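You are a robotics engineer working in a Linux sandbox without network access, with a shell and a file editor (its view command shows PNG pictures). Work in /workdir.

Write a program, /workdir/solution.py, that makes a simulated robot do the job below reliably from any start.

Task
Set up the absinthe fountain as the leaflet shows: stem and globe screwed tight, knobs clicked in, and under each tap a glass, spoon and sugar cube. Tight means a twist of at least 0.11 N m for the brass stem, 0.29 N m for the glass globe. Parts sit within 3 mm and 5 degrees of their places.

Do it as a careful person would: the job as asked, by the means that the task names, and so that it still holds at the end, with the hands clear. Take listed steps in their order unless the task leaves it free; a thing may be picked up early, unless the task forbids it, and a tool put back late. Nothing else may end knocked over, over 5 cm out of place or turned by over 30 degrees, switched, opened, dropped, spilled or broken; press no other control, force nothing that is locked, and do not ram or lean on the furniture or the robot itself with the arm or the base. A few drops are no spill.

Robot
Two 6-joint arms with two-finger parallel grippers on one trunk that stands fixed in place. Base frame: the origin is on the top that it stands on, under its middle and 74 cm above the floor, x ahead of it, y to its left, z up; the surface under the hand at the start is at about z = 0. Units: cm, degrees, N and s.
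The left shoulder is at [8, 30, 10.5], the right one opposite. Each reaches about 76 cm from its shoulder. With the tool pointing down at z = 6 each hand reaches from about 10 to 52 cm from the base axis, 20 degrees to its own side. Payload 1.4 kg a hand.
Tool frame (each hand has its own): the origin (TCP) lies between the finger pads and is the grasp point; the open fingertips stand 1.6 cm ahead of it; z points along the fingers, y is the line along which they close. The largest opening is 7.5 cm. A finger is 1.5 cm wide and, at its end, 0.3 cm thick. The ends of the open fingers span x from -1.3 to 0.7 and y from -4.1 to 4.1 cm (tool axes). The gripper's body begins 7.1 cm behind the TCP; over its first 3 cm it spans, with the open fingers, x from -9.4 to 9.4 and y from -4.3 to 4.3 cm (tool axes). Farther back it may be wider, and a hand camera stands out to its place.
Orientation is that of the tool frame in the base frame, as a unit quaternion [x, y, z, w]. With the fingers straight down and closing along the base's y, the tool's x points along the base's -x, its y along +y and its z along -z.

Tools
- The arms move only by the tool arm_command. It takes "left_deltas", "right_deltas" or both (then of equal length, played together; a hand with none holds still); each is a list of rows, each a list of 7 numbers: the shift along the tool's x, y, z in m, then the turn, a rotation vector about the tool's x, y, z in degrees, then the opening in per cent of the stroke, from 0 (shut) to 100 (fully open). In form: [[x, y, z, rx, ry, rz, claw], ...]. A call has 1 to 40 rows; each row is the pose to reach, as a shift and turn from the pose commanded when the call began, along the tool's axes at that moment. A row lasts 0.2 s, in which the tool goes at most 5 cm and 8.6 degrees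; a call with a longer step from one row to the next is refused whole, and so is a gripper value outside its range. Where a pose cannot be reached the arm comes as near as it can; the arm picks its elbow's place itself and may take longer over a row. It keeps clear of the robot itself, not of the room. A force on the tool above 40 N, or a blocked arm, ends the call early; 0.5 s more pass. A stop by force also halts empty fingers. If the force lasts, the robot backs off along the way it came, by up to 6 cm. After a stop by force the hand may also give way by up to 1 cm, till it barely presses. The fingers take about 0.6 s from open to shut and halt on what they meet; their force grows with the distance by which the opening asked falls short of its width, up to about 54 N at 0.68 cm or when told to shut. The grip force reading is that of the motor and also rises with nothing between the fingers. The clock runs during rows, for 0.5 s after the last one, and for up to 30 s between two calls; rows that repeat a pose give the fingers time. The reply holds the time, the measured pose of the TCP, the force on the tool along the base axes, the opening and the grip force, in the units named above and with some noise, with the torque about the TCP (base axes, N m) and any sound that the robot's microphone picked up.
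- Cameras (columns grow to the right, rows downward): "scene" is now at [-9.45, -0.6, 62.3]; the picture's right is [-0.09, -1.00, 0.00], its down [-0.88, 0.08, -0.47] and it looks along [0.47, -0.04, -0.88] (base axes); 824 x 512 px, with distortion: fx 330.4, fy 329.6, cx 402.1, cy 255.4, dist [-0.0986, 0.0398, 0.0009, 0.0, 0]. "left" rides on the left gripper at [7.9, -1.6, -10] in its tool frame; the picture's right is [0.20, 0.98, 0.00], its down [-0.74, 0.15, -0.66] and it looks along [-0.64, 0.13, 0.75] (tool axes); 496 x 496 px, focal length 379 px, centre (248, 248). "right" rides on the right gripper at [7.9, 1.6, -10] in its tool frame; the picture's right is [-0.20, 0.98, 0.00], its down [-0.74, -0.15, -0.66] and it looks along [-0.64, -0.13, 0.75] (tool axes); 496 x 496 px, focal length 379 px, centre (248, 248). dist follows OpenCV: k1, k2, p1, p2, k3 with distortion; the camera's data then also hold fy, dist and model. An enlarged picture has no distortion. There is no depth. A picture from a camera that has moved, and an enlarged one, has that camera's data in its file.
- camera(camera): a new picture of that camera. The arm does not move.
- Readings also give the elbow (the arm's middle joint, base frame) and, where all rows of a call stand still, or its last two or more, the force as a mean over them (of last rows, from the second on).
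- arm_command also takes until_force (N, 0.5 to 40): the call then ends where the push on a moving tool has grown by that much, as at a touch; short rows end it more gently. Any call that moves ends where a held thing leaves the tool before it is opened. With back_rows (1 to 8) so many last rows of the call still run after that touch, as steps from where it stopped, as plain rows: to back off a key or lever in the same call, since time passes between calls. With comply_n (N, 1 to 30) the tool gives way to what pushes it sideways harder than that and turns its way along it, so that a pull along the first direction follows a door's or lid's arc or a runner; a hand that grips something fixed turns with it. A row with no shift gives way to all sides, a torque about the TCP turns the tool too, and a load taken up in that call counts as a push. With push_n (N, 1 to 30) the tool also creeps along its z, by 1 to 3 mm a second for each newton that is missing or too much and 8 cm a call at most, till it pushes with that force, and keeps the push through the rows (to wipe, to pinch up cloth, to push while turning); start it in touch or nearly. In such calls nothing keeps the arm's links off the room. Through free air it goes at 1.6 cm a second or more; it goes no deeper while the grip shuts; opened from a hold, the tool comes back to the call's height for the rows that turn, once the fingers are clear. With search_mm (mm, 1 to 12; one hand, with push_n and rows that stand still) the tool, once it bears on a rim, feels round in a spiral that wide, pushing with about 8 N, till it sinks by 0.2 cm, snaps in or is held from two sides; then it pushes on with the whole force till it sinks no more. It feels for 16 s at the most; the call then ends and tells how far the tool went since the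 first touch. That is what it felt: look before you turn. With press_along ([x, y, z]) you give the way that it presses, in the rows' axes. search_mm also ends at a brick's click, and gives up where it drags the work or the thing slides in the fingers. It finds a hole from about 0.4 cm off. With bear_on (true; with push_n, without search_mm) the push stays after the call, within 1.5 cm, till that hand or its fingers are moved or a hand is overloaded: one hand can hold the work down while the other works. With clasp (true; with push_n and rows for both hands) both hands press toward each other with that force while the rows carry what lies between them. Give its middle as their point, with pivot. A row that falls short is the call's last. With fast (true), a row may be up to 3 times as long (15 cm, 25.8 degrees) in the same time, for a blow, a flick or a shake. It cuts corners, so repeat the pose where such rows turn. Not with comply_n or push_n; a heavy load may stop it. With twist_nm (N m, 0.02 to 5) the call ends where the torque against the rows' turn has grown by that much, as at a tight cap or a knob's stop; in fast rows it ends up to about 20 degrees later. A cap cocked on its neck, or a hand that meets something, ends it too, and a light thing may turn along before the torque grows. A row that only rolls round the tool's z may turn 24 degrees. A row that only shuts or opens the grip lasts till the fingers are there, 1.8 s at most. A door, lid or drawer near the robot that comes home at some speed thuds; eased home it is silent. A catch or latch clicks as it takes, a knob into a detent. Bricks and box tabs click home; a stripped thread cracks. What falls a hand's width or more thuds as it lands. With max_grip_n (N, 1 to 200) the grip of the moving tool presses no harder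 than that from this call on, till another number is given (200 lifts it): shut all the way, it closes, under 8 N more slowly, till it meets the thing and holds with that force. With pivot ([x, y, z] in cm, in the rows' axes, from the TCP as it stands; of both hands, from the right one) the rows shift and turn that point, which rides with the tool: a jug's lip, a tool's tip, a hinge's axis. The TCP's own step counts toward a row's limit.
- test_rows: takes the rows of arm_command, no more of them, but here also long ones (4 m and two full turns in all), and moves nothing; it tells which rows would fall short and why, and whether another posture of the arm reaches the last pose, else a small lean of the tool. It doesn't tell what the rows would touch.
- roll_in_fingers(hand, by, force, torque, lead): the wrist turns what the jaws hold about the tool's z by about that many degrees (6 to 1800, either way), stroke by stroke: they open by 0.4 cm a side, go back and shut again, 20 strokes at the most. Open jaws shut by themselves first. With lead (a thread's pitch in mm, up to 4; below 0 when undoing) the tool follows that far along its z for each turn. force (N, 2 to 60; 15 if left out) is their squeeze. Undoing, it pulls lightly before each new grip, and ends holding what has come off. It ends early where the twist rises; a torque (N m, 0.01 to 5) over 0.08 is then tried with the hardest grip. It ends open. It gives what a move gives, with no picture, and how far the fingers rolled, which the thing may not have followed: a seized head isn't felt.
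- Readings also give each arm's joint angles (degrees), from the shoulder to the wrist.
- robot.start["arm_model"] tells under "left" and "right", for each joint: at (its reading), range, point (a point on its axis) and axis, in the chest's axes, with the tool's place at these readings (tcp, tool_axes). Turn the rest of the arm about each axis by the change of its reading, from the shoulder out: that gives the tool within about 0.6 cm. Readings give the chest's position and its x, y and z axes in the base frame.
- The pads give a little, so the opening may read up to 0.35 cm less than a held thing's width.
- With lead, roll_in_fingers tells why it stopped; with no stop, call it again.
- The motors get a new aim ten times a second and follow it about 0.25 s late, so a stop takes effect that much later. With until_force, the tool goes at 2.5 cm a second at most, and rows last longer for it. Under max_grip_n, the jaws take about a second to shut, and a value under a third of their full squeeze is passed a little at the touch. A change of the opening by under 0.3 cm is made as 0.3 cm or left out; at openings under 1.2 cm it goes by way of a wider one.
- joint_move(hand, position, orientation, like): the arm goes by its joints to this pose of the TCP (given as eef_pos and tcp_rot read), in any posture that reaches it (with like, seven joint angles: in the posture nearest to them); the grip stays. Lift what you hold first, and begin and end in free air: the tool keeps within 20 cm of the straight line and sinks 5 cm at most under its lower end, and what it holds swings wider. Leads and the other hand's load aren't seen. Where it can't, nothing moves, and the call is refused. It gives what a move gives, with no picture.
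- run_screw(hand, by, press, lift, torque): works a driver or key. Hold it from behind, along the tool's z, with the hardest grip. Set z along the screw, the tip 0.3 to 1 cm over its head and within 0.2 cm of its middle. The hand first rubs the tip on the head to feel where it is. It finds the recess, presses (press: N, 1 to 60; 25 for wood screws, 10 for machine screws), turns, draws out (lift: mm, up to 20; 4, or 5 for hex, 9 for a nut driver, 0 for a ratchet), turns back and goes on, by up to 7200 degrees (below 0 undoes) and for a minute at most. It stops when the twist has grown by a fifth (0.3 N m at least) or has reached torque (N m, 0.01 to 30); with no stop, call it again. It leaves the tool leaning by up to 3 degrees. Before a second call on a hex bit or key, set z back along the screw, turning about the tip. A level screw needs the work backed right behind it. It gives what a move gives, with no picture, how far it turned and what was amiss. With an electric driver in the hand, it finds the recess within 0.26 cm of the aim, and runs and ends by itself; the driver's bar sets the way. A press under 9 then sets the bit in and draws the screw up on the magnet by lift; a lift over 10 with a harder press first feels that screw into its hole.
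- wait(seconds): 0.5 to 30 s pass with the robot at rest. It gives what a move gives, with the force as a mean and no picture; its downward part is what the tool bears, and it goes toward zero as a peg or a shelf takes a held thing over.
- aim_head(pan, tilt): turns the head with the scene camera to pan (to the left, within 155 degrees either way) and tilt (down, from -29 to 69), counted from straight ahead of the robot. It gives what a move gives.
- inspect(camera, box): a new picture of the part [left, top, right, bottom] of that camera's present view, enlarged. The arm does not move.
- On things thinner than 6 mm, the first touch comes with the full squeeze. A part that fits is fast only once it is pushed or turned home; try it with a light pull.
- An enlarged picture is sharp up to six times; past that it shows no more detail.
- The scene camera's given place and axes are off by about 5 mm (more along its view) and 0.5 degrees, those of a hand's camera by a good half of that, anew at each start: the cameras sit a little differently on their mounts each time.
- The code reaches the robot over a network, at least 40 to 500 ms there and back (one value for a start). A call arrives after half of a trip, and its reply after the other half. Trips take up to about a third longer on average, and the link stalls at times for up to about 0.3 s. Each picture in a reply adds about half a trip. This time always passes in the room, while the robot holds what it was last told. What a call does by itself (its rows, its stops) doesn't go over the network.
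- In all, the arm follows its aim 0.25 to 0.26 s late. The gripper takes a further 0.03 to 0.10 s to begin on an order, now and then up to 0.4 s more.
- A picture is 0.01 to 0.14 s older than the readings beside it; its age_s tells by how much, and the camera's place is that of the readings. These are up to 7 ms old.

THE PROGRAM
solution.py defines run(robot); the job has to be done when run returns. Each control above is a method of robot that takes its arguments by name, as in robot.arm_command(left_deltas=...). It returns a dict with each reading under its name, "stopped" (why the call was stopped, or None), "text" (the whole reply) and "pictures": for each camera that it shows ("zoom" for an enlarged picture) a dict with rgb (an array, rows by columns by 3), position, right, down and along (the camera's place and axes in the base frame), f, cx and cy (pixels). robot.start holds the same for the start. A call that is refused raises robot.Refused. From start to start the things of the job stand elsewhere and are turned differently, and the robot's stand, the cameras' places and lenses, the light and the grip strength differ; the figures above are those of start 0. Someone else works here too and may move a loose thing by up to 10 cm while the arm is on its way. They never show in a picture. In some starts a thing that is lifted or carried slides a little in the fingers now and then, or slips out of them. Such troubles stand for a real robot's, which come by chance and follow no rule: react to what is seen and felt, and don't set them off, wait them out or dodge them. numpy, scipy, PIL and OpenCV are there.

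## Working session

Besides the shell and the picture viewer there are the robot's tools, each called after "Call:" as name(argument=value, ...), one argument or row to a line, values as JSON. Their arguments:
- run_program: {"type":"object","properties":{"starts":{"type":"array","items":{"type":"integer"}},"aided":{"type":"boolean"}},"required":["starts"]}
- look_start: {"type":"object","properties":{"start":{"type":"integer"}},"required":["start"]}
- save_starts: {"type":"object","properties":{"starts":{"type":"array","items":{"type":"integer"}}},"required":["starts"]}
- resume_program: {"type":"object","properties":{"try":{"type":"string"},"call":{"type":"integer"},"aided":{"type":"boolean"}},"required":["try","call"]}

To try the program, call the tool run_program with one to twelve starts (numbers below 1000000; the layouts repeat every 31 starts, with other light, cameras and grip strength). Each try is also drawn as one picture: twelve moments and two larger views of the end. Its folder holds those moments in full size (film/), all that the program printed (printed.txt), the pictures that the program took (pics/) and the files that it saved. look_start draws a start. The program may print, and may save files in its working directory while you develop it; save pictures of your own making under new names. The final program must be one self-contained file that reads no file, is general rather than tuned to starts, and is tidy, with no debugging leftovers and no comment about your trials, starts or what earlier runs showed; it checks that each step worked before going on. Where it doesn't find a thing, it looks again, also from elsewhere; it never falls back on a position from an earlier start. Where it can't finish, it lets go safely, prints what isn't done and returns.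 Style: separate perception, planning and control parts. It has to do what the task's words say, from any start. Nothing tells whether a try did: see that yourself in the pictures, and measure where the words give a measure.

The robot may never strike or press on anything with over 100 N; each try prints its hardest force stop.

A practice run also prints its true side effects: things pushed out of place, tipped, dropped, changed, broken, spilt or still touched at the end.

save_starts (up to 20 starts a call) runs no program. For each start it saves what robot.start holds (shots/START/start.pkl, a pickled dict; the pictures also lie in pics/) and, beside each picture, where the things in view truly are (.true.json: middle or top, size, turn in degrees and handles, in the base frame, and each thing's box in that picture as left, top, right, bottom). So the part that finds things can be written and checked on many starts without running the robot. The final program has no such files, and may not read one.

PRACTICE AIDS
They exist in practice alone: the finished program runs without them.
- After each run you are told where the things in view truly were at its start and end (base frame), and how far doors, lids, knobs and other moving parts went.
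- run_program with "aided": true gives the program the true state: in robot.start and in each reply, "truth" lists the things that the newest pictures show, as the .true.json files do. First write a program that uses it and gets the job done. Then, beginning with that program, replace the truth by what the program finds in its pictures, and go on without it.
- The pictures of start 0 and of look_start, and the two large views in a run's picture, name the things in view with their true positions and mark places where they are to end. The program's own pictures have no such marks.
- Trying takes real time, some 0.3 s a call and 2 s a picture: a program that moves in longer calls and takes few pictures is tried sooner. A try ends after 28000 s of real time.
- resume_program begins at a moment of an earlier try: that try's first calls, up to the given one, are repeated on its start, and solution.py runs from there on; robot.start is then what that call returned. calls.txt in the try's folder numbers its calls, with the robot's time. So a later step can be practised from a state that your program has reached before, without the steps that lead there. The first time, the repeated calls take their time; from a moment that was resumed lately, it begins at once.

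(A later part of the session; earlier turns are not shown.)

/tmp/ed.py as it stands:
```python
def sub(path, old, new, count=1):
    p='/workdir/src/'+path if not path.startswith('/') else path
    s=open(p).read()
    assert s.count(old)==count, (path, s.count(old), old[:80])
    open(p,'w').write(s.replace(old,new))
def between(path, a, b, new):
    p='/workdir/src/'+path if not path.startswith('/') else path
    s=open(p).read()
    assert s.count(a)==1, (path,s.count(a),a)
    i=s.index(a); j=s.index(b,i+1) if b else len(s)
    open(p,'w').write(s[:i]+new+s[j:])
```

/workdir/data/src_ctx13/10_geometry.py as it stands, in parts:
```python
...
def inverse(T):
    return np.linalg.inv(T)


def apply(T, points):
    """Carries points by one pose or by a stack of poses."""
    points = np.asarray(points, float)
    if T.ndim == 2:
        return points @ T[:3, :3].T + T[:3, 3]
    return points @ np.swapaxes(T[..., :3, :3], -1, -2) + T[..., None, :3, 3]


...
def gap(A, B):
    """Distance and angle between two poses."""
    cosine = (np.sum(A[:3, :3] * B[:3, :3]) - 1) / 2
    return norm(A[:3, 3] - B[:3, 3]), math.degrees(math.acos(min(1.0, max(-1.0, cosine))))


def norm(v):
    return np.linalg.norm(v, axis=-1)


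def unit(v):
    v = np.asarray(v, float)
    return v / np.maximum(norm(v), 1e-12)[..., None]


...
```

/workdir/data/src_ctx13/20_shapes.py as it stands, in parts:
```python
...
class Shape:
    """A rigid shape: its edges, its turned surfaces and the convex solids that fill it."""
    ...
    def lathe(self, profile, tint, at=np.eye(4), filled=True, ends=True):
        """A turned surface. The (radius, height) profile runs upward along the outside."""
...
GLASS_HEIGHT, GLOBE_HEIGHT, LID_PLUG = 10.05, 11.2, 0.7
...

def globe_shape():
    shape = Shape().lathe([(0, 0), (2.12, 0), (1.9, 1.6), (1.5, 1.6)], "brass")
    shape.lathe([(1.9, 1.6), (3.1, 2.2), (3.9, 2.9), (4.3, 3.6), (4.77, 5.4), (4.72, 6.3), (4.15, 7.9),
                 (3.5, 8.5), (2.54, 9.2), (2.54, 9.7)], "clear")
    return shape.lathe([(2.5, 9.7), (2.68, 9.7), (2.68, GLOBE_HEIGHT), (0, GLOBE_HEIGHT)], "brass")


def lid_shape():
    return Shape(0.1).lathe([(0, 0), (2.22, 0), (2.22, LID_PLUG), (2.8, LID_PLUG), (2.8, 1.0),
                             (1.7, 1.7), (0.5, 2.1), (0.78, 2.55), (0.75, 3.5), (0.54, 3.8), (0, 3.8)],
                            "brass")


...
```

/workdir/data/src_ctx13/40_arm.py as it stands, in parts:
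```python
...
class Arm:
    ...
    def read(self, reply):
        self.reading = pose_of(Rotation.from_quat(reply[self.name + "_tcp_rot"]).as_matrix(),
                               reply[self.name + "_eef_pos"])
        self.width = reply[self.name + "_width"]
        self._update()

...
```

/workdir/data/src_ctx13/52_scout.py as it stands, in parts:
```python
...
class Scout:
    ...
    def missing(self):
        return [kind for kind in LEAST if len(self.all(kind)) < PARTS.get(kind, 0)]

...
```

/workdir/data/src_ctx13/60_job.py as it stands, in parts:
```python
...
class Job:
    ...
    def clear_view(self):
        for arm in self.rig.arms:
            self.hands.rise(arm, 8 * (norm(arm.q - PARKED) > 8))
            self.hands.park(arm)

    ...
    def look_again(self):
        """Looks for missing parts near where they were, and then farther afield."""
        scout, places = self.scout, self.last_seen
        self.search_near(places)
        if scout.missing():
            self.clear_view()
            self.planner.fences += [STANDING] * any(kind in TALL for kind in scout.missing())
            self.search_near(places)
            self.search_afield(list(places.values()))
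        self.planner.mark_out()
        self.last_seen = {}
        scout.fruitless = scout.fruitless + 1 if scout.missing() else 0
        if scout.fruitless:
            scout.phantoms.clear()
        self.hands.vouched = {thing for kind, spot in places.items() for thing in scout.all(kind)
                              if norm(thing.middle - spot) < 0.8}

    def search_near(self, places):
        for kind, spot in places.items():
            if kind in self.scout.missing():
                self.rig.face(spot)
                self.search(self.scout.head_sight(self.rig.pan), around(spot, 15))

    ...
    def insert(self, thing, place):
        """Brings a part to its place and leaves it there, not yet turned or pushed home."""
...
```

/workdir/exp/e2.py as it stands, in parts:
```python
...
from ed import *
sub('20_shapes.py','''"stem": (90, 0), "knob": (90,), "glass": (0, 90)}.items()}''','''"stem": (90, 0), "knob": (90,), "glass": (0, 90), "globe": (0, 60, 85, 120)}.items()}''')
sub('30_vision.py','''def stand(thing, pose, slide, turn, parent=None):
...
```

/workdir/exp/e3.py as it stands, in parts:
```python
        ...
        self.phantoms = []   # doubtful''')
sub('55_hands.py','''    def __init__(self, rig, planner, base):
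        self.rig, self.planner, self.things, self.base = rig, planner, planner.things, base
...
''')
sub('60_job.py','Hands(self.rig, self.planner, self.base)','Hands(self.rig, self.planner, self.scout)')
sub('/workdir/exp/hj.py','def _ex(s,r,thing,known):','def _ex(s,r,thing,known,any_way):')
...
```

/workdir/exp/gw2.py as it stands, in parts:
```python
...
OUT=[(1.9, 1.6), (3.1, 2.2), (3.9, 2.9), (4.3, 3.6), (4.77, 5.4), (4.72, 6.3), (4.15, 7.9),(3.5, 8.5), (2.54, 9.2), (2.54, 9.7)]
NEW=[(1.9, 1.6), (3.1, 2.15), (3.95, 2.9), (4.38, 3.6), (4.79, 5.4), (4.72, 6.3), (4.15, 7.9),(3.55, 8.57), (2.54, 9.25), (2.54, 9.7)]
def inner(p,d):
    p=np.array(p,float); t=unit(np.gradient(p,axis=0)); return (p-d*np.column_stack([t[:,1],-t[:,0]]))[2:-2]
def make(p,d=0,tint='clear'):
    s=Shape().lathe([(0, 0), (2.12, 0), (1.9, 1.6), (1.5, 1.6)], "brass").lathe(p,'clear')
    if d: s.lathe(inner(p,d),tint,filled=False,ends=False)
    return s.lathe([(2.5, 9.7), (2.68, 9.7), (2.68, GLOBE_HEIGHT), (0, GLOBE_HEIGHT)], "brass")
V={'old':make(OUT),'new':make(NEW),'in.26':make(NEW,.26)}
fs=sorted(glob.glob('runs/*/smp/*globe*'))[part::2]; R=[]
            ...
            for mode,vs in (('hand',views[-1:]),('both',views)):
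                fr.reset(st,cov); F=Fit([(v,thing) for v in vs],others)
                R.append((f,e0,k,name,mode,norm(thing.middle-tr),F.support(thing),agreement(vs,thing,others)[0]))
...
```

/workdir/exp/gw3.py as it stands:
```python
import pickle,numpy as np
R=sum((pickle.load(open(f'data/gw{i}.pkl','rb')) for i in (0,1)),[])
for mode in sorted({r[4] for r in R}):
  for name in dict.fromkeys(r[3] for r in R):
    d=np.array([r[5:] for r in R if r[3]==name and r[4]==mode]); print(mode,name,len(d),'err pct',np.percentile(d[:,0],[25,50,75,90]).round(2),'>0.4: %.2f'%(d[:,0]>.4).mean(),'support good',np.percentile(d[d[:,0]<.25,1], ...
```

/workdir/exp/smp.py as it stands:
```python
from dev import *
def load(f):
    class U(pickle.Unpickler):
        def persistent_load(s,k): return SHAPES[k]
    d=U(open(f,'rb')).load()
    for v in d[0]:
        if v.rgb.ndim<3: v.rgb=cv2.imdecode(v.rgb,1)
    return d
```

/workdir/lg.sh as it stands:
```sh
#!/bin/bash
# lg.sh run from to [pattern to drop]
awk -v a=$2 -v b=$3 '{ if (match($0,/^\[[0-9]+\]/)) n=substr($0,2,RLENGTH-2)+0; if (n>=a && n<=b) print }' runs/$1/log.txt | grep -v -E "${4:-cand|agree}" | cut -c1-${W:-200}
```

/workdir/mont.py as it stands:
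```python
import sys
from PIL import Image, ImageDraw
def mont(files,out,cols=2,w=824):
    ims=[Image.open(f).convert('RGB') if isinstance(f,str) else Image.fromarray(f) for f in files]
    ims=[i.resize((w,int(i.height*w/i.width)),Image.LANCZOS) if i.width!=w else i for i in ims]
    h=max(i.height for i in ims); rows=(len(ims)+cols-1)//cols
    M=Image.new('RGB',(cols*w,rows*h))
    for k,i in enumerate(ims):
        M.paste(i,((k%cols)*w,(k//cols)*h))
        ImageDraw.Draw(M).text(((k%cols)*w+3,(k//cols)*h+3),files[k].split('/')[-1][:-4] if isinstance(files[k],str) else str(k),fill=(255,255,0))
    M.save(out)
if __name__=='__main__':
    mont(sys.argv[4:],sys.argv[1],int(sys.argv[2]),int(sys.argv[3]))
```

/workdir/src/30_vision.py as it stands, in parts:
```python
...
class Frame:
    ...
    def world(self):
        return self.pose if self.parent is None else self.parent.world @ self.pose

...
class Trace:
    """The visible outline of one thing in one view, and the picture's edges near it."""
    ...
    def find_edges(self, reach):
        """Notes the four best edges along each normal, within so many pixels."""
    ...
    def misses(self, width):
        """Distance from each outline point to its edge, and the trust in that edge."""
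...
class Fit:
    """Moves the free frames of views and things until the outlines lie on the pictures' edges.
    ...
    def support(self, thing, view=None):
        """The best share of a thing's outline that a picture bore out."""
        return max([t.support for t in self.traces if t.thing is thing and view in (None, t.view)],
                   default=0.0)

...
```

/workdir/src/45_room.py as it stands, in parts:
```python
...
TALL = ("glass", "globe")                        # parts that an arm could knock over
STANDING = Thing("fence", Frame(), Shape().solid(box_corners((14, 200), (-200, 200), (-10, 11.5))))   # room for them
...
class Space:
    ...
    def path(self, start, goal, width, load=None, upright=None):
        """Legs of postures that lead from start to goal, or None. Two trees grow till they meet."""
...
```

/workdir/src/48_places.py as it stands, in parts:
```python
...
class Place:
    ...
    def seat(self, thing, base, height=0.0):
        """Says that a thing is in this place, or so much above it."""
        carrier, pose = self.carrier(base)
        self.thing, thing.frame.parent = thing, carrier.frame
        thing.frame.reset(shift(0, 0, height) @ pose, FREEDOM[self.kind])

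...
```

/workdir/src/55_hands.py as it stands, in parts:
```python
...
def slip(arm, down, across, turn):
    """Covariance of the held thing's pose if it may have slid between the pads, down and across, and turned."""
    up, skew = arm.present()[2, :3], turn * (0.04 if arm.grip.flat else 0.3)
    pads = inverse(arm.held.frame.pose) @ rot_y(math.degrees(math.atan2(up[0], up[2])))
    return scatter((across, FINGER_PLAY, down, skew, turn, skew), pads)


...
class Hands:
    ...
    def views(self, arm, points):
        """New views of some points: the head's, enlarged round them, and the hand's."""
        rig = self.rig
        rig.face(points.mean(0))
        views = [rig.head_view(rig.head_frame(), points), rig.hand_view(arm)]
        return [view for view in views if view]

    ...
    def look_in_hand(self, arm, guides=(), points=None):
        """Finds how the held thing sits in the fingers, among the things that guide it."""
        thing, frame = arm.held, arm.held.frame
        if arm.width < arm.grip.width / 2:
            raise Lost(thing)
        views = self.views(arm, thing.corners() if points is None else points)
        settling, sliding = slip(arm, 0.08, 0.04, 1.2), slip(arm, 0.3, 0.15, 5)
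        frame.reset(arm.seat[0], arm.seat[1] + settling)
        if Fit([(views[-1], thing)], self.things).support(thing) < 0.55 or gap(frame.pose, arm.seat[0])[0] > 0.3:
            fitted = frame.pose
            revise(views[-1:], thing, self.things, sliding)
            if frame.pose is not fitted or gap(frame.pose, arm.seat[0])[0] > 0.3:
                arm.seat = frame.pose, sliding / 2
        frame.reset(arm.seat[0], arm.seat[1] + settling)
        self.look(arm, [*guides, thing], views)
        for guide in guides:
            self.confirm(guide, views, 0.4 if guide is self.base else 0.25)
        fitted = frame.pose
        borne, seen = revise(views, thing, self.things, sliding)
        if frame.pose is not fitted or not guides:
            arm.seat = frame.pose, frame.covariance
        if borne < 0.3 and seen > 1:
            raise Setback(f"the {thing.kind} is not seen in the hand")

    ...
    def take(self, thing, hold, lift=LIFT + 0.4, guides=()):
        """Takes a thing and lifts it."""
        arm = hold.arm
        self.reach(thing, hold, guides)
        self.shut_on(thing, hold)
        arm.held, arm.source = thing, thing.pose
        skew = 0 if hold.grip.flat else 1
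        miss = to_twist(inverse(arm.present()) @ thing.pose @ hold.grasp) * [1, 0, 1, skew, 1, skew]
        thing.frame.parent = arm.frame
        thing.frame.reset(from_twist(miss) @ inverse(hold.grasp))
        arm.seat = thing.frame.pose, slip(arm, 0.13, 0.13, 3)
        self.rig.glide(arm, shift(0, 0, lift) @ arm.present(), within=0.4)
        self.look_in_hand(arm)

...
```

View /workdir/runs/059_start29/film.png

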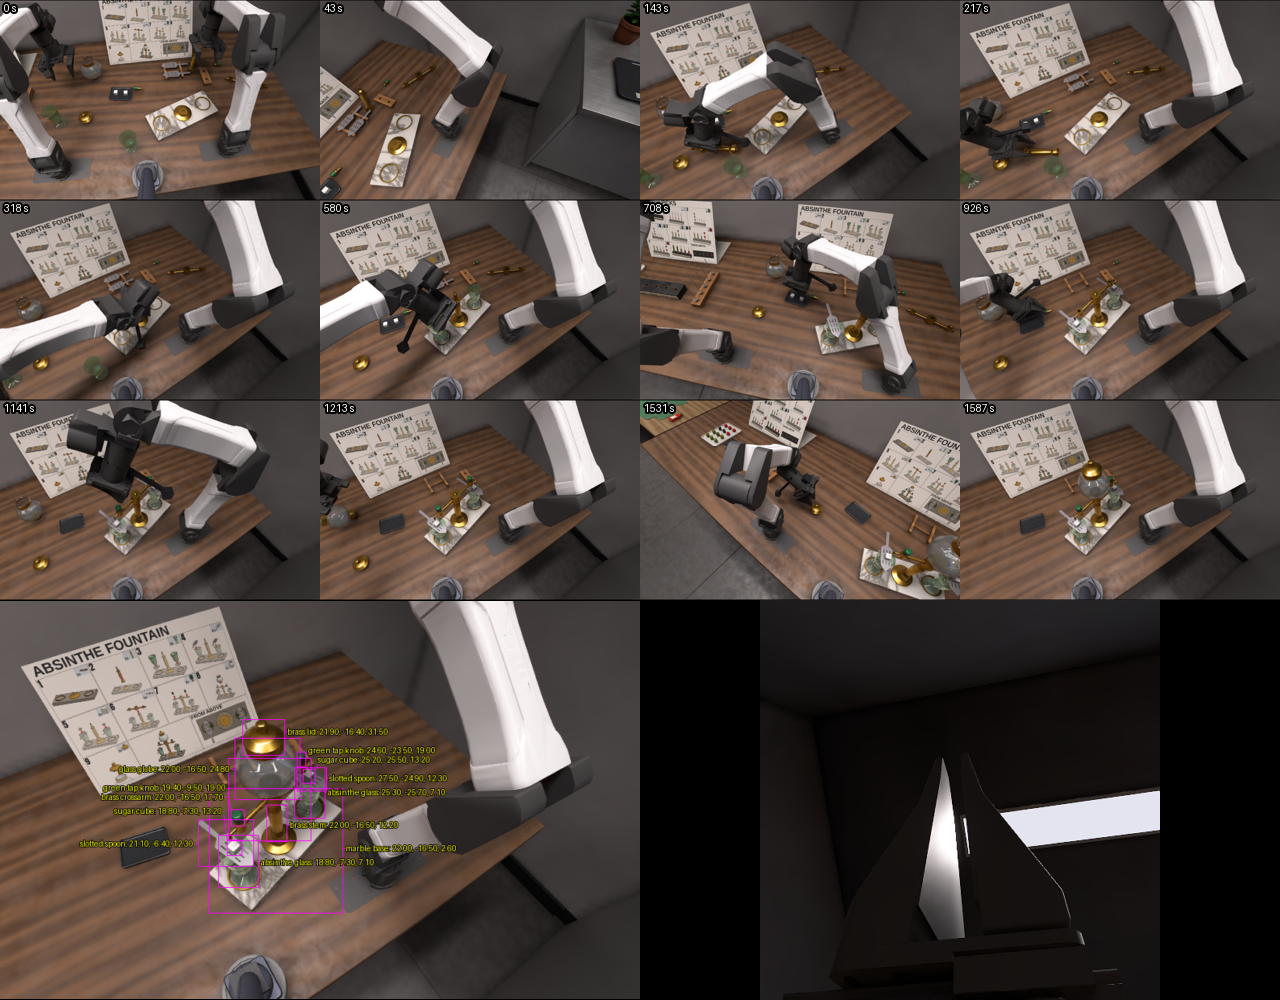

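```bash
cd /workdir && cat exp/sag.py; grep -h -B1 OFF runs/059*/log.txt | grep -v "^--" | cut -c1-110 | paste - - | awk '{$1=$1};1' | cut -c1-170 | head -60
```

```text
import sys,glob; sys.path.insert(0,'/workdir/exp')
from world import *
arm=Arm('left',1); D=collections.defaultdict(list)
for f in glob.glob(f'/workdir/runs/{sys.argv[1]}_*/moves.pkl'):
    with open(f,'rb') as h:
        while True:
            try: n,name,kind,com,q0,ps,q1,F=pickle.load(h)
            except EOFError: break
            if len(ps)>=8 and np.abs(ps[-1]-ps[-2]).max()<1e-6: D[kind].append((f.split('/')[-2],n,com,q0,ps[-1],q1,F))
def model(q0,qt,com,w):
    def sag(q): return q-arm.pressing(q,apply(arm.tool(q),com),-w)   # true - commanded
    c0=q0-sag(q0); T=arm.tool(c0)@inverse(arm.tool(q0))@arm.tool(qt); c=arm.solve(T); return c+sag(qt)
for kind,L in D.items():
    out=[]
    for w in (0,0.5,1,1.5,2,2.5,3,4):
        e=np.array([arm.tool(q1)[:3,3]-arm.tool(model(q0,qt,np.array([-3,0,-10.]) if com is None else com,w))[:3,3] for _,n,com,q0,qt,q1,F in L])
        out.append((w,np.sqrt((e**2).sum(1).mean()).round(2),norm(e).max().round(2)))
        if w==0: m=e.mean(0).round(2)
    print(kind,len(L),'Fz %.1f'%np.mean([l[-1][2] for l in L]),'mean',m,*[f'{w}:{a}/{b}' for w,a,b in out])
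L=D[None]; e=np.array([arm.tool(l[5])[:3,3]-arm.tool(l[4])[:3,3] for l in L]); print(np.percentile(norm(e),[50,90,99]),e.std(0)); print(np.array([l[5]-l[4] for l in L]).std(0))
for i in np.argsort(-norm(e))[:8]: print(L[i][:2],e[i].round(2),(L[i][5]-L[i][4]).round(1),(L[i][4]-L[i][3]).round())
[400] width 3.22 [401] OFF [-0.74 0.26 -0.8 ] dq [ 0.1 0.4 0.9 0.8 -0.3 0. ] crossarm
[504] width 1.62 [505] OFF [-0.29 -0.18 -1.44] dq [ 0.6 1.4 2.6 -3.9 0.1 0. ] knob
[604] width 5.19 [605] OFF [-0.49 -0.73 -2.2 ] dq [-0.1 0.8 1.1 1.8 -0.2 -0.1] globe
[622] let_go right [623] OFF [0.2 0.37 1.24] dq [-0.1 -0.4 -0.5 -1.9 -0.1 0. ] globe
[734] width 1.46 [735] OFF [-0.06 -0.42 -1.46] dq [-0. 0.8 1.1 -0.3 -0.1 -0.1] lid
[790] park left [791] OFF [ 0.8 -0.53 0.43] dq [-1.4 0.4 -1.2 0.3 0.1 -1.5] None
[658] let_go left [659] OFF [ 0.39 -0.43 1.66] dq [ 0. -0.4 -0.7 -2.4 -0.1 0.4] globe
[63] width 2.41 [64] OFF [-0.3 -0.18 -0.95] dq [-0.2 0.7 0.9 -0.6 -0.1 -0. ] stem
[90] park right [91] OFF [ 0.74 -0.81 -0.7 ] dq [-3.5 -0. 1.8 -1.1 -1.8 3.4] None
[144] let_go left [145] OFF [ 0.25 -0.51 0.89] dq [-0. 0. -0.4 -1.8 -0. -0. ] stem
[454] width 3.33 [455] OFF [-0.49 0.39 -0.84] dq [ 0. 0.9 0.5 0.7 0.1 -0.1] crossarm
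[484] reach knob[37.6 1.4 0.9] left tilt 62 at [-1.1 -0.2 3.3] [485] OFF [ 0.76 -0.11 0.8 ] dq [ 0.2 0.1 -2.2 0.9 -0.2 0.3] None
[494] width 1.61 [495] OFF [-0.34 -0.01 -1.39] dq [-0.2 1.8 0.5 -0.5 -0. -0.1] knob
[499] carry left goal[ 24.6 -22.6 17.3] [500] OFF [ 0.28 0.22 -1.05] dq [ 0.4 0. 1.1 0.3 0.3 -0.1] knob
[579] width 1.63 [580] OFF [-0.23 0.81 -1.39] dq [ 0.8 1.2 1.5 -0.9 0. 0.1] knob
[652] width 5.11 [653] OFF [-0.88 0.25 -2.18] dq [0.2 1.3 0.9 2. 0.2 0.1] globe
[688] width 5.19 [689] OFF [-0.81 0.14 -1.28] dq [-0.1 1.1 0.4 1.5 -0.9 0.1] globe
[714] let_go left [715] OFF [ 0.07 -0.23 2.07] dq [ 0. -1.2 -0.4 -2.4 0.1 0. ] globe
[306] carry right goal[29.8 3.8 12.2] [307] OFF [ 0.31 -0.23 0.94] dq [-0.2 -0.7 -0.9 0.4 0.9 0.3] spoon
[435] reach cube[46.6 0.1 1.2] right tilt 24 at [-0. -0.5 2.3] [436] OFF [ 0.85 -0.39 0.48] dq [-0.6 0.4 -1.8 0.4 0.9 -0. ] None
[694] width 5.15 [695] OFF [-0.16 -0.82 -1.99] dq [-0. 1.2 0.5 2.3 -0. 0.2] globe
[741] let_go right [742] OFF [0.31 0.31 1.16] dq [ 0.1 -0.2 -0.8 -1.5 0.1 -0.1] globe
```

```bash
cd /workdir && W=150 ./lg.sh 059_start28 592 626 'agree|fit 0.[0-9]s globe [0-9./]* mv [0-9.,]*;$' | head -50; python mont.py /tmp/t.png 1 1000 runs/059_start28/fits/0580.jpg runs/059_start28/fits/0582.jpg runs/059_start28/fits/0585.jpg runs/059_start28/fits/0592.jpg
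```

```text
[592]     revise globe 0.36 seen 0.56  
[592]    cand globe 0.28 [17.9 29.7  4.7]
[592]     revise globe 0.37 seen 0.65  
[592]    cand globe 0.34 [18.1 29.2  4.7]
[592]     revise globe 0.37 seen 0.54  
[592]    cand globe 0.00 [18.  29.7  4.8]
[592]     revise globe 0.27 seen 0.77  
[592]    cand globe 0.00 [18.  28.9  5.6]
[592] measure globe[18.1 29.2  4.7]
[592] park left
[595]    fit 1.0s globe 0.00/0.00 mv 0.00,0.0; tool [ 0.  0.  0.  0.  0. -0.]
[598]    fit 0.9s globe 0.00/0.00 mv 0.00,0.0; tool [ 0. -0. -0. -0. -0.  0.]
[598]     revise globe 0.36 seen 2.90  
[602]     revise globe 0.14 seen 0.94  
[602]    cand globe 0.28 [ 12.2 -69.8   4.7]
[603]     revise globe 0.28 seen 0.78  
[603]    cand globe 0.26 [ 29.  -13.7   6.9]
[603]     revise globe 0.28 seen 0.83  
[603]    cand globe 0.23 [ 29.4 -12.3   6.8]
[604]     revise globe 0.27 seen 0.98  
[604]    cand globe 0.23 [28.9 -3.5  6.9]
[607]    cand globe 0.16 [36.2 -2.5  6.9]
[607]    cand globe 0.14 [35.9 -2.   6.8]
[608]     revise globe 0.28 seen 0.34  
[608]    cand globe 0.00 [36.6 -2.5  6.9]
[609]     revise globe 0.31 seen 0.47  
[609]    cand globe 0.26 [ 28.5 -13.3   6.8]
[613]     revise globe 0.23 seen 0.97  
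[613]    cand globe 0.30 [ 28.8 -12.1   6.9]
[614]     revise globe 0.34 seen 0.28  
[614]    cand globe 0.00 [41.7  2.1  4.7]
[614]     revise globe 0.19 seen 0.95  
[614]    cand globe 0.22 [ 28.7 -12.5   6.9]
[614]     revise globe 0.37 seen 0.33  
[614]    cand globe 0.00 [41.5  2.3  4.7]
[614] park left
[617]     revise globe 0.39 seen 1.00  
[617]    cand globe 0.61 [17.8 29.3  4.7]
[617] measure globe[17.8 29.3  4.7]
[617] park left
[620]    fit 1.0s globe 0.00/0.43 mv 0.48,1.7; tool [-0.1  -0.01 -0.12  0.02 -0.25  0.01]
[623]    fit 0.7s globe 0.00/0.00 mv 0.00,0.0; tool [ 0. -0.  0.  0.  0.  0.]
[623]     revise globe 0.37 seen 2.90  
[623] still missing []Traceback (most recent call last):
  File "/workdir/mont.py", line 13, in <module>
    mont(sys.argv[4:],sys.argv[1],int(sys.argv[2]),int(sys.argv[3]))
    ~~~~^^^^^^^^^^^^^^^^^^^^^^^^^^^^^^^^^^^^^^^^^^^^^^^^^^^^^^^^^^^^
  File "/workdir/mont.py", line 4, in mont
    ims=[Image.open(f).convert('RGB') if isinstance(f,str) else Image.fromarray(f) for f in files]
         ~~~~~~~~~~^^^
    fp = builtins.open(filename, "rb")
FileNotFoundError: [Errno 2] No such file or directory: 'runs/059_start28/fits/0582.jpg'
```

```bash
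cd /workdir && ls runs/059_start28/fits | sed -n '/05[6-9]/p;/06[0-3]/p' | tr '\n' ' '; python mont.py /tmp/t.png 1 1100 runs/059_start28/fits/0580.jpg runs/059_start28/fits/0585.jpg runs/059_start28/fits/0620.jpg runs/059_start28/fits/0623.jpg; sed -n 570,582p runs/059_start28/calls.txt | cut -c1-200; grep -n "globe" runs/059_start28/log.txt | head -30 | cut -c1-120
```

```text
0059.jpg 0560.jpg 0573.jpg 0580.jpg 0585.jpg 0588.jpg 0595.jpg 0598.jpg 0620.jpg 0623.jpg 0633.jpg 570 1008.7 s arm_command
571 1010.5 s arm_command
572 1010.6 s inspect
573 1010.8 s camera
574 1019.6 s inspect
575 1020.1 s inspect
576 1027.2 s arm_command
577 1029.0 s aim_head
578 1029.1 s camera
579 1029.3 s inspect
580 1029.5 s camera
581 1030.5 s inspect
582 1031.7 s inspect
25:[12]    cand globe 0.43 [23.4 36.4  5.6]
26:[13]    cand globe 0.22 [39.3  1.4  5.6]
27:[14]    cand globe 0.19 [  6.6 -23.4   5.6]
28:[14]    cand globe 0.09 [64.2 55.8  5.6]
51:[27]    cand globe 0.23 [42.6 -0.1  6. ]
52:[28]    cand globe 0.26 [  6.7 -23.9   5.6]
53:[29]    cand globe 0.18 [ 49.8 -16.6   5.6]
54:[29]    cand globe 0.12 [ 44.8 -14.9   5.6]
69:[33]    cand globe 0.17 [ 50.4 -16.2   5.6]
70:[34]    cand globe 0.48 [23.3 37.   5.6]
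71:[34]    cand globe 0.07 [ 26.1 -13.1   7.7]
72:[35]    cand globe 0.27 [ 6.4 24.1  5.6]
75:[41]    cand globe 0.43 [23.4 36.4  5.6]
90:[56]    cand globe 0.42 [23.4 36.4  5.6]
197:[190]    cand globe 0.40 [23.4 36.4  5.6]
292:[251]    cand globe 0.43 [23.4 36.4  5.6]
351:[283]    cand globe 0.44 [23.4 36.4  5.6]
417:[315]    cand globe 0.43 [23.4 36.4  5.6]
500:[357]    cand globe 0.44 [23.4 36.4  5.6]
656:[444]    cand globe 0.44 [23.4 36.4  5.6]
775:[520]    cand globe 0.42 [23.4 36.5  5.6]
876:[573] == PLACE globe cpu 171
877:[575]    cand globe 0.44 [23.4 36.5  5.6]
879:[575] take globe[23.3 37.   5.6] right tilt 70 at [ 0.1 -0.5 10.7]
880:[575] reach globe[23.3 37.   5.6] right tilt 70 at [ 0.1 -0.5 10.7] 
881:[580]    fit 0.8s globe 0.00/0.00 mv 0.00,0.0; tool [ 0.  0.  0. -0. -0.  0.]
883:[580] SETBACK the globe is not where it was
884:[580] == PLACE globe cpu 173
885:[580] look again ['globe']
886:[582]       agree globe 0.41 seen 0.50
```

View /tmp/t.png

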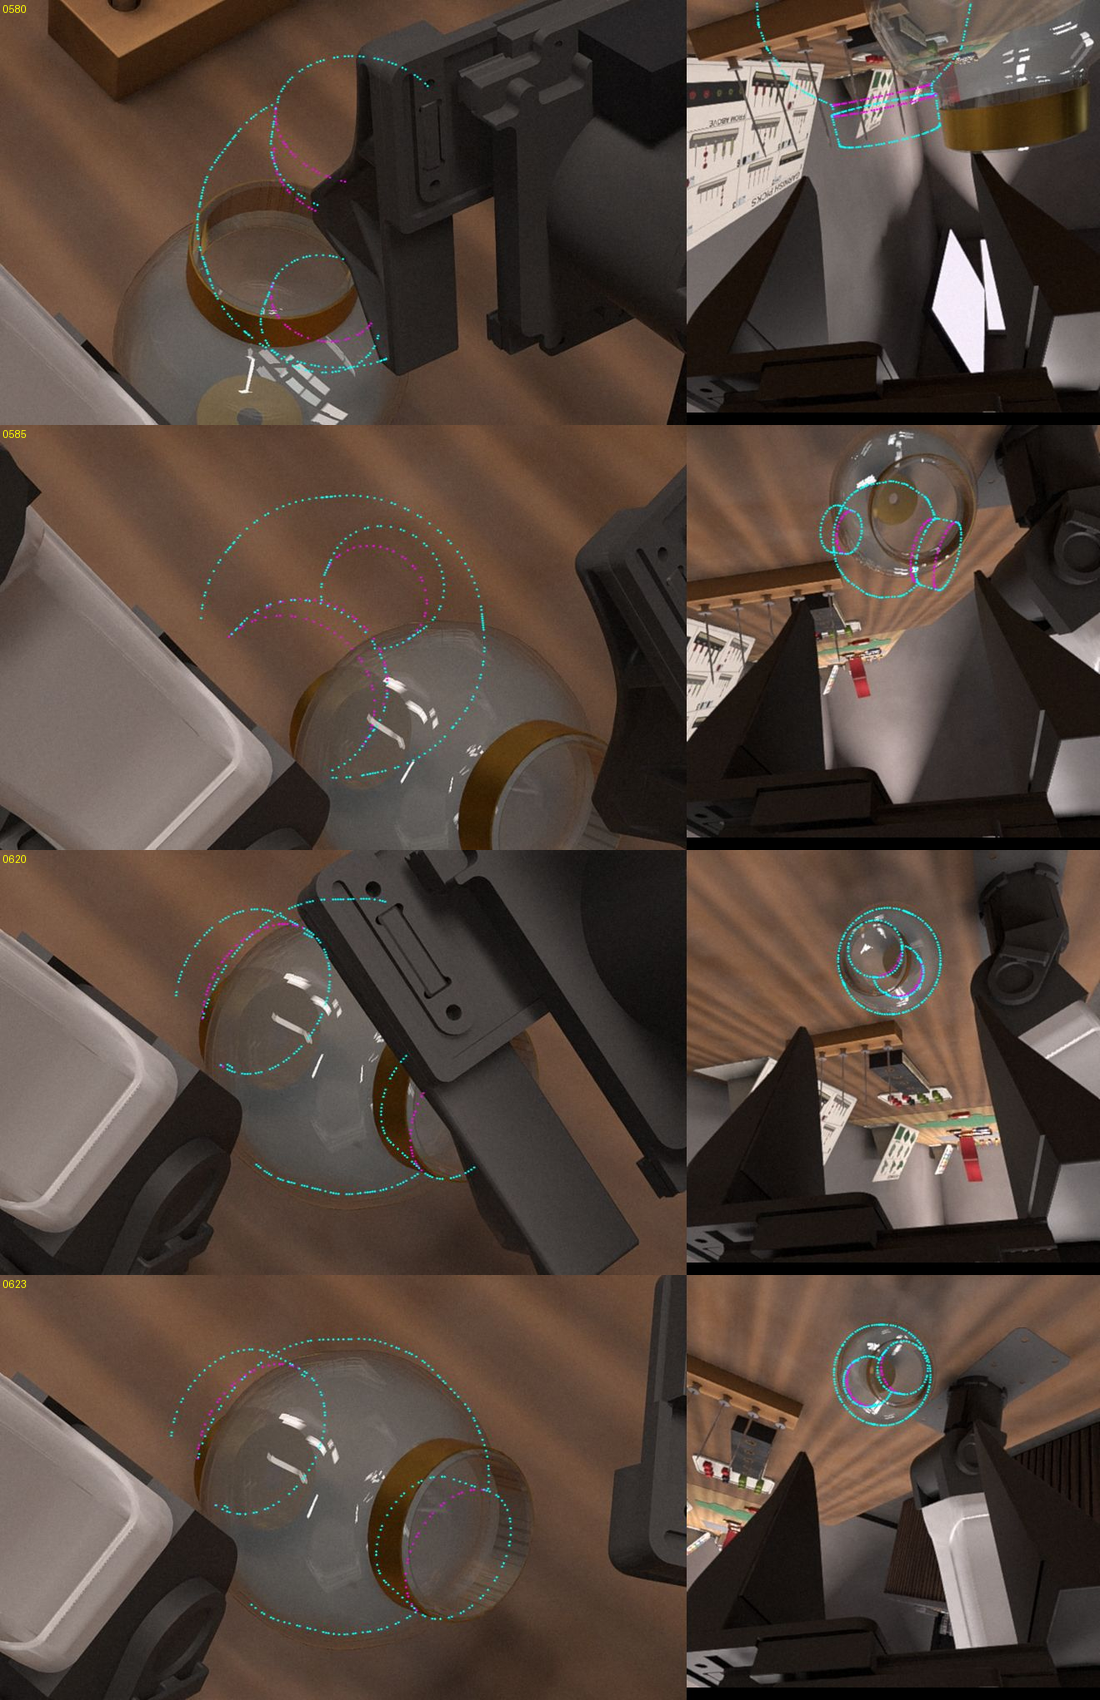

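```bash
cd /workdir && W=190 ./lg.sh 059_start30 694 760 'cand' | head -60; python mont.py /tmp/t.png 1 1100 runs/059_start30/fits/0747.jpg
```

```text
[694]    width 5.15
[695]       OFF [-0.16 -0.82 -1.99] dq [-0.   1.2  0.5  2.3 -0.   0.2] globe
[698]    fit 0.1s globe 0.55 mv 0.97,3.7;
[698]       agree globe 0.50 seen 0.60
[698]       agree globe 0.59 seen 0.61
[698]     revise globe 0.59 seen 0.61 MOVED 0.12,1.0  w 5.15
[698]    fit 0.5s globe 0.00/0.57 mv 0.13,1.1; tool [ 0.  0.  0. -0. -0. -0.]
[698]       agree globe 0.32 seen 1.12
[698]       agree globe 0.35 seen 1.15
[698]       agree globe 0.35 seen 1.11
[698]     revise globe 0.32 seen 1.12   w 5.15
[698] carry right goal[30.8 -6.  19.5]
[699] line_up right goal[30.8 -6.  19.5] 1.15 
[703]    fit 0.2s globe 0.53 mv 0.21,1.4;
[703]       agree globe 0.51 seen 0.61
[703]       agree globe 0.53 seen 0.62
[703]       agree globe 0.54 seen 0.63
[703]     revise globe 0.51 seen 0.61   w 5.15
[703]    fit 0.6s base 0.00/0.00 mv 0.01,0.1; stem 0.00/0.00 mv 0.01,0.1; crossarm 0.67/0.00 mv 0.03,0.1; globe 0.00/0.53 mv 0.15,0.5; tool [0. 0. 0. 0. 0. 0.]
[703]       agree base 0.00 seen 0.00
[703]       agree stem 0.00 seen 0.00
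[703]       agree crossarm 0.69 seen 0.68
[703]       agree globe 0.31 seen 1.25
[703]       agree globe 0.36 seen 1.27
[703]       agree globe 0.41 seen 1.22
[703]     revise globe 0.31 seen 1.25   w 5.15
[710]    fit 0.1s globe 0.48 mv 0.10,1.3;
[710]       agree globe 0.52 seen 0.62
[710]       agree globe 0.47 seen 0.57
[710]       agree globe 0.54 seen 0.64
[710]     revise globe 0.52 seen 0.62   w 5.15
[710]    fit 0.6s base 0.00/0.00 mv 0.01,0.1; stem 0.00/0.00 mv 0.01,0.1; crossarm 0.73/0.00 mv 0.02,0.1; globe 0.48/0.50 mv 1.17,3.8; tool [ 0.25  0.13 -0.06  0.04  0.56 -0.11]
[710]       agree base 0.00 seen 0.00
[710]       agree stem 0.00 seen 0.00
[710]       agree crossarm 0.75 seen 0.58
[710]       agree globe 0.53 seen 1.18
[710]       agree globe 0.51 seen 1.19
[710]       agree globe 0.52 seen 1.18
[710]     revise globe 0.53 seen 1.18   w 5.15
[714]    fit 0.2s globe 0.43 mv 0.22,1.0;
[714]       agree globe 0.45 seen 0.59
[714]       agree globe 0.54 seen 0.64
[714]       agree globe 0.53 seen 0.64
[714]     revise globe 0.45 seen 0.59   w 5.15
[714]    fit 0.6s base 0.00/0.00 mv 0.01,0.0; stem 0.00/0.00 mv 0.01,0.0; crossarm 0.72/0.00 mv 0.01,0.0; globe 0.44/0.51 mv 0.92,3.5; tool [ 0.1   0.11  0.   -0.08  0.53  0.09]
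[714]       agree base 0.00 seen 0.00
[714]       agree stem 0.00 seen 0.00
[714]       agree crossarm 0.75 seen 0.64
[714]       agree globe 0.52 seen 1.18
[714]       agree globe 0.51 seen 1.18
[714]       agree globe 0.51 seen 1.18
[714]     revise globe 0.52 seen 1.18   w 5.15
[720]    fit 0.1s globe 0.42 mv 0.03,0.7;
[720]       agree globe 0.47 seen 0.61
[720]       agree globe 0.51 seen 0.60
[720]       agree globe 0.55 seen 0.63
[720]     revise globe 0.47 seen 0.61   w 5.15
[720]    fit 0.6s base 0.00/0.00 mv 0.00,0.0; stem 0.00/0.00 mv 0.00,0.0; crossarm 0.70/0.00 mv 0.01,0.0; globe 0.00/0.53 mv 0.13,0.3; tool [-0. -0. -0. -0. -0.  0.]
[720]       agree base 0.00 seen 0.00
[720]       agree stem 0.00 seen 0.00
```

View /tmp/t.png

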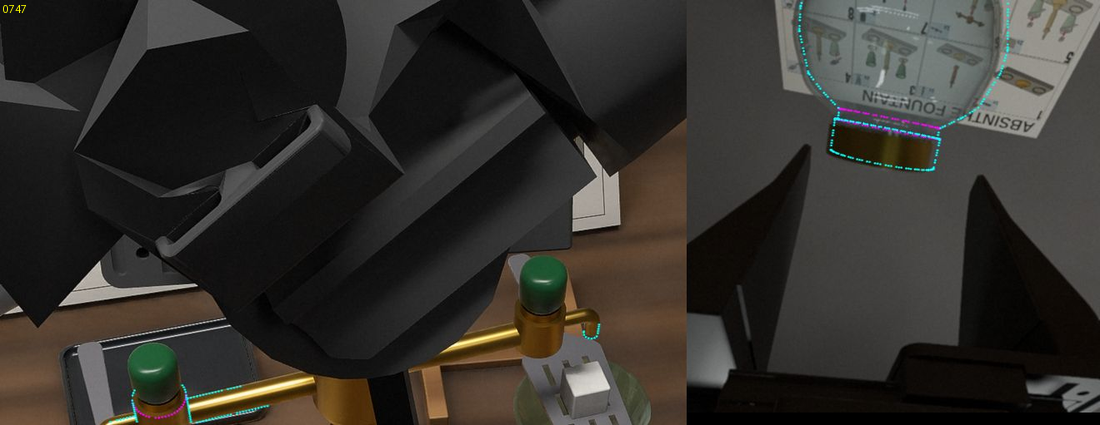

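```bash
cd /workdir && cat > exp/gw4.py <<'E'
from smp import *
fs=sorted(glob.glob('runs/*/smp/*globe*'))
acc=collections.defaultdict(list); offs=np.arange(-0.4,0.41,0.04)
for f in fs:
    try: views,thing,others,spread,tr,held=load(f)
    except Exception as e: continue
    if norm(thing.middle-tr)>0.16: continue
    for v in views:
        t=Trace(v,thing,others,600)
        if not t.usable or t.scale<12: continue
        t.find_edges(4*t.noise+2); m,trust=t.misses(1.2*t.noise); mw,tw=t.misses(3*t.noise); z=t.local[:,2]; r=norm(t.local[:,:2])
        eye=apply(inverse(thing.pose),v.frame.world[:3,3]); near=(t.local[:,:2]@unit(eye[:2]))/r.clip(.01)
        zb=np.digitize(z,[0.02,1.58,1.62,2.9,3.6,5.4,6.3,7.9,8.5,9.18,9.22,9.68,9.72,11.18]); side=np.digitize(near,[-.5,.5])
        for k in set(zip(zb,side,t.rim)):
            s=(zb==k[0])&(side==k[1])&(t.rim==k[2]); acc[('hand' if v.size[0]==496 else 'head',*k)].append((s.sum()/len(z),trust[s].mean(),np.average(mw[s],weights=tw[s]+1e-6)/t.scale,z[s].mean(),r[s].mean()))
for k in sorted(acc):
    a=np.array(acc[k])
    if a[:,0].sum()>0.25: print(k[0],['far','side','near'][k[2]],'rim' if k[3] else '   ','n %3d share %.2f trust %.2f miss %+.3f z %.2f r %.2f'%(len(a),*a.mean(0)))
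E
./py exp/gw4.py
```

```text
hand far rim n   8 share 0.04 trust 0.63 miss -0.038 z 1.60 r 1.90
hand side rim n  54 share 0.05 trust 0.53 miss -0.006 z 4.62 r 4.57
hand side rim n  59 share 0.05 trust 0.53 miss -0.016 z 5.76 r 4.75
hand side rim n  74 share 0.08 trust 0.55 miss -0.009 z 7.00 r 4.47
hand side rim n  73 share 0.08 trust 0.46 miss +0.007 z 8.08 r 3.96
hand side rim n  71 share 0.05 trust 0.35 miss +0.021 z 8.71 r 3.21
hand near rim n   9 share 0.06 trust 0.44 miss +0.035 z 8.79 r 3.10
hand side     n  64 share 0.04 trust 0.22 miss -0.002 z 9.20 r 2.54
hand near     n  73 share 0.13 trust 0.26 miss +0.009 z 9.20 r 2.54
hand side rim n  73 share 0.02 trust 0.39 miss +0.015 z 9.42 r 2.54
hand far rim n  30 share 0.12 trust 0.63 miss -0.023 z 9.70 r 2.68
hand side     n  30 share 0.04 trust 0.59 miss -0.002 z 9.70 r 2.68
hand side rim n  73 share 0.06 trust 0.61 miss -0.028 z 9.70 r 2.68
hand near     n  30 share 0.12 trust 0.72 miss -0.002 z 9.70 r 2.68
hand near rim n  44 share 0.15 trust 0.70 miss -0.017 z 9.70 r 2.68
hand side rim n  73 share 0.06 trust 0.65 miss -0.022 z 10.39 r 2.68
hand far rim n   9 share 0.09 trust 0.63 miss -0.042 z 11.20 r 2.68
hand side     n  23 share 0.03 trust 0.38 miss +0.029 z 11.20 r 2.68
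hand side rim n  67 share 0.04 trust 0.51 miss -0.027 z 11.20 r 2.68
hand near     n  25 share 0.10 trust 0.38 miss +0.000 z 11.20 r 2.68
hand near rim n  49 share 0.13 trust 0.63 miss -0.039 z 11.20 r 2.68
head side rim n  86 share 0.04 trust 0.43 miss -0.005 z 0.00 r 2.12
head near rim n  86 share 0.07 trust 0.50 miss -0.008 z 0.00 r 2.12
head side rim n  86 share 0.05 trust 0.42 miss -0.051 z 0.80 r 2.01
head far rim n  85 share 0.06 trust 0.56 miss -0.050 z 1.60 r 1.90
head side     n  86 share 0.04 trust 0.23 miss -0.062 z 1.60 r 1.90
head side rim n  86 share 0.02 trust 0.37 miss -0.075 z 1.60 r 1.90
head near     n  86 share 0.06 trust 0.22 miss -0.041 z 1.60 r 1.90
head near rim n  78 share 0.12 trust 0.67 miss +0.007 z 2.98 r 3.94
head side rim n  75 share 0.08 trust 0.49 miss +0.019 z 4.28 r 4.48
head near rim n  86 share 0.05 trust 0.50 miss +0.036 z 3.64 r 4.31
head side rim n  86 share 0.07 trust 0.57 miss -0.012 z 5.56 r 4.76
head side rim n  86 share 0.07 trust 0.59 miss -0.009 z 6.70 r 4.58
head far rim n  81 share 0.03 trust 0.49 miss +0.028 z 7.90 r 4.15
head side rim n  85 share 0.03 trust 0.67 miss -0.007 z 7.90 r 4.15
head side     n  64 share 0.02 trust 0.42 miss -0.032 z 9.20 r 2.54
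head near     n  81 share 0.05 trust 0.15 miss -0.044 z 9.20 r 2.54
head side rim n  63 share 0.03 trust 0.75 miss -0.022 z 9.70 r 2.68
head near rim n  68 share 0.06 trust 0.70 miss -0.024 z 9.70 r 2.68
head side rim n  75 share 0.03 trust 0.72 miss -0.006 z 10.42 r 2.68
head far rim n  30 share 0.05 trust 0.54 miss -0.027 z 11.20 r 2.68
head side     n  73 share 0.02 trust 0.47 miss +0.018 z 11.20 r 2.68
head side rim n  64 share 0.02 trust 0.63 miss +0.025 z 11.20 r 2.68
head near     n  58 share 0.04 trust 0.33 miss -0.015 z 11.20 r 2.68
```

```bash
cd /workdir && python - <<'E'
s=open('exp/gw2.py').read()
s=s.replace("V={'old':make(OUT),'new':make(NEW),'in.26':make(NEW,.26)}",'''def make2(d=0):
    p=[(1.84, 1.6), (3.1, 2.2), (3.9, 2.9), (4.34, 3.6), (4.77, 5.4), (4.71, 6.3), (4.16, 7.9),(3.53, 8.53), (2.75, 9.07), (2.54, 9.35), (2.54, 9.7)]
    s=Shape().lathe([(0, 0), (2.1, 0), (1.84, 1.6), (1.5, 1.6)], "brass").lathe(p,'clear')
    if d: s.lathe(inner(p,d)[:-1],'clear',filled=False,ends=False)
    return s.lathe([(2.5, 9.7), (2.66, 9.7), (2.66, 11.18), (0, 11.18)], "brass")
V={'old':make(OUT),'tw':make2(),'tw.4':make2(),'tw in.4':make2(.26)}''').replace("F=Fit([(v,thing) for v in vs],others)","F=Fit([(v,thing) for v in vs],others,.4 if '.4' in name else .45)")
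open('exp/gw2.py','w').write(s)
E
time (OMP_NUM_THREADS=1 ./py exp/gw2.py 0 & OMP_NUM_THREADS=1 ./py exp/gw2.py 1; wait); python exp/gw3.py
```

```text
both old 342 err pct [0.15 0.2  0.28 0.41] >0.4: 0.11 support good [0.5  0.56] bad [0.56 0.65]
both tw 342 err pct [0.14 0.2  0.28 0.39] >0.4: 0.10 support good [0.58 0.63] bad [0.62 0.65]
both tw.4 342 err pct [0.14 0.2  0.28 0.38] >0.4: 0.09 support good [0.57 0.63] bad [0.62 0.66]
both tw in.4 342 err pct [0.14 0.2  0.29 0.37] >0.4: 0.08 support good [0.54 0.61] bad [0.59 0.66]
hand old 342 err pct [0.24 0.37 0.6  0.85] >0.4: 0.47 support good [0.   0.53] bad [0.53 0.62]
hand tw 342 err pct [0.25 0.4  0.68 0.9 ] >0.4: 0.49 support good [0.   0.62] bad [0.53 0.62]
hand tw.4 342 err pct [0.25 0.43 0.72 0.96] >0.4: 0.54 support good [0.42 0.62] bad [0.51 0.62]
hand tw in.4 342 err pct [0.24 0.41 0.62 0.87] >0.4: 0.51 support good [0.  0.6] bad [0.48 0.58]
real	3m48.014s
user	6m55.980s
sys	0m0.499s
```

```bash
cd /workdir && python - <<'E'
import sys; sys.path.insert(0,'exp')
from ed import *
between('20_shapes.py','def globe_shape():','def lid_shape():','''def globe_shape():
    shape = Shape().lathe([(0, 0), (2.1, 0), (1.84, 1.6), (1.5, 1.6)], "brass")
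    shape.lathe([(1.84, 1.6), (3.1, 2.2), (3.9, 2.9), (4.34, 3.6), (4.77, 5.4), (4.71, 6.3), (4.16, 7.9),
                 (3.53, 8.53), (2.75, 9.07), (2.54, 9.35), (2.54, 9.7)], "clear")
    return shape.lathe([(2.5, 9.7), (2.66, 9.7), (2.66, GLOBE_HEIGHT), (0, GLOBE_HEIGHT)], "brass")


''')
sub('55_hands.py','''        """Finds how the held thing sits in the fingers, among the things that guide it."""''',
'''        """Finds how the held thing sits in the fingers, among the things that guide it.

        The hand's view alone first tells whether it has slid; for the clear globe one view is too little.
        """''')
sub('55_hands.py','''        if Fit([(views[-1], thing)], self.things).support(thing) < 0.55 or gap(frame.pose, arm.seat[0])[0] > 0.3:
''','''        if thing.kind != "globe" and (Fit([(views[-1], thing)], self.things).support(thing) < 0.55
                                      or gap(frame.pose, arm.seat[0])[0] > 0.3):
''')
sub('55_hands.py','slip(arm, 0.13, 0.13, 3)','slip(arm, 0.13, 0.13, 1.5 if thing.kind == "globe" else 3)')
sub('60_job.py','''        """Looks for missing parts near where they were, and then farther afield."""
        scout, places = self.scout, self.last_seen
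        self.search_near(places)
        if scout.missing():
            self.clear_view()
            self.planner.fences += [STANDING] * any(kind in TALL for kind in scout.missing())
''','''        """Looks for missing parts near where they were, and then farther afield.

        A tall one may stand close by a hand, so the hands are first taken away.
        """
        scout, places = self.scout, self.last_seen
        tall = any(kind in TALL for kind in scout.missing())
        if not tall:
            self.search_near(places)
        if scout.missing():
            self.clear_view()
            self.planner.fences += [STANDING] * tall
''')
E
grep -n -A12 "^def globe_shape" src/20_shapes.py; cat exp/sv.py | head -40; cat exp/sw.py | head -30
```

```text
256:def globe_shape():
257-    shape = Shape().lathe([(0, 0), (2.1, 0), (1.84, 1.6), (1.5, 1.6)], "brass")
258-    shape.lathe([(1.84, 1.6), (3.1, 2.2), (3.9, 2.9), (4.34, 3.6), (4.77, 5.4), (4.71, 6.3), (4.16, 7.9),
259-                 (3.53, 8.53), (2.75, 9.07), (2.54, 9.35), (2.54, 9.7)], "clear")
260-    return shape.lathe([(2.5, 9.7), (2.66, 9.7), (2.66, GLOBE_HEIGHT), (0, GLOBE_HEIGHT)], "brass")
261-
262-
263-def lid_shape():
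264-    return Shape(0.1).lathe([(0, 0), (2.22, 0), (2.22, LID_PLUG), (2.8, LID_PLUG), (2.8, 1.0),
265-                             (1.7, 1.7), (0.5, 2.1), (0.78, 2.55), (0.75, 3.5), (0.54, 3.8), (0, 3.8)],
266-                            "brass")
267-
268-
"""old survey data as views and true things"""
from dev import *
KIND.update({'small wooden block':'block','spoon rest':'rest','sugar dish':'dish','pick block':'pick block'})
def unpack(p): return dict(p,rgb=cv2.imdecode(p['rgb'],1))
class Old:
    def __init__(s,n):
        s.truth,s.data,s.reply,_=pickle.load(open(f'/workdir/data/survey{n}.pkl','rb')); s.arms=[Arm('left',1),Arm('right',-1)]
        for a in s.arms: a.read(s.reply)
        s.block=[t for a in s.arms for t in a.body()]; s.head=Frame(np.eye(4),None); s.frames=[Frame(camera_pose(d[1])) for d in s.data]
    def view(s,k,j=None):
        p=unpack(s.data[k][2] if j is None else s.data[k][3][j]); return View(p,Frame(inverse(camera_pose(s.data[k][1]))@camera_pose(p),None,s.frames[k]),s.block)
    def things(s):
        out=[]
        for t in s.truth:
            k=KIND.get(t['name']); c=np.array(t['centre'])
            if k is None: continue
            if k in('stem','knob'): T=shift(*c)@rot_z(t['yaw'])@rot_y(t['tilt'])@shift(0,0,-t['size'][2]/2)
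            else: T=shift(c[0],c[1],t['foot_top_z'][0])@rot_z(t['yaw'])@shift(0,2.38*(k=='spoon'),0)
            th=Thing(k,Frame()); stand(th,T,.05,.5); out.append(th)
        return out
    def calibrate(s,things):
        base=things[0]; 
        for k in(1,0,2):
            F=s.frames[k]; F.reset(spread=(.5,.5,1,.5,.5,.5)); V=s.view(k); Fit([(V,t) for t in things if t.kind in('base','globe','glass','lid','crossarm')],things); F.reset()
"""errors of a free refit on saved samples, by kind, for several swelling allowances"""
from dev import *
import dev
from smp import load
import glob,re,collections
SW=[0]
def _settle(self, traces, widths):
    for width in widths:
        matrix = self.prior.copy()
        drift = [to_twist(inverse(f.expected) @ f.pose) for f in self.frames]
        pull = -self.prior @ np.concatenate(drift or [[]])
        for trace in traces:
            miss, trust = trace.misses(trace.noise * (width if trace is traces[-1] else min(width, 2)))
            trace.support = float(trust[trace.rim].mean()) if trace.rim.any() else 0.0
            rates = (self._rates(trace) * trace.normals[:, :, None]).sum(1)
            weight = trust * min(1, 40 / len(trace)) / trace.noise ** 2
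            matrix += rates.T @ (weight[:, None] * rates)
            pull += rates.T @ (weight * miss)
            if SW[0]:
                w=weight*trace.rim; a=rates.T@w; d=w.sum()+(SW[0]*trace.noise)**-2
                matrix-=np.outer(a,a)/d; pull-=a*(w@miss)/d
        self.covariance = np.linalg.inv(matrix)
        self._move(self.covariance @ pull)
Fit._settle=_settle
rng=np.random.default_rng(0); R=collections.defaultdict(list)
fs=sorted(glob.glob('runs/04[67]*/smp/*.pkl')); cnt=collections.Counter()
for f in rng.permutation(fs):
    kind=f.split('_')[-1][:-4]
    if cnt[kind,True]>=45 and cnt[kind,False]>=45: continue
    views,thing,others,spread,tr,held=load(f)
```

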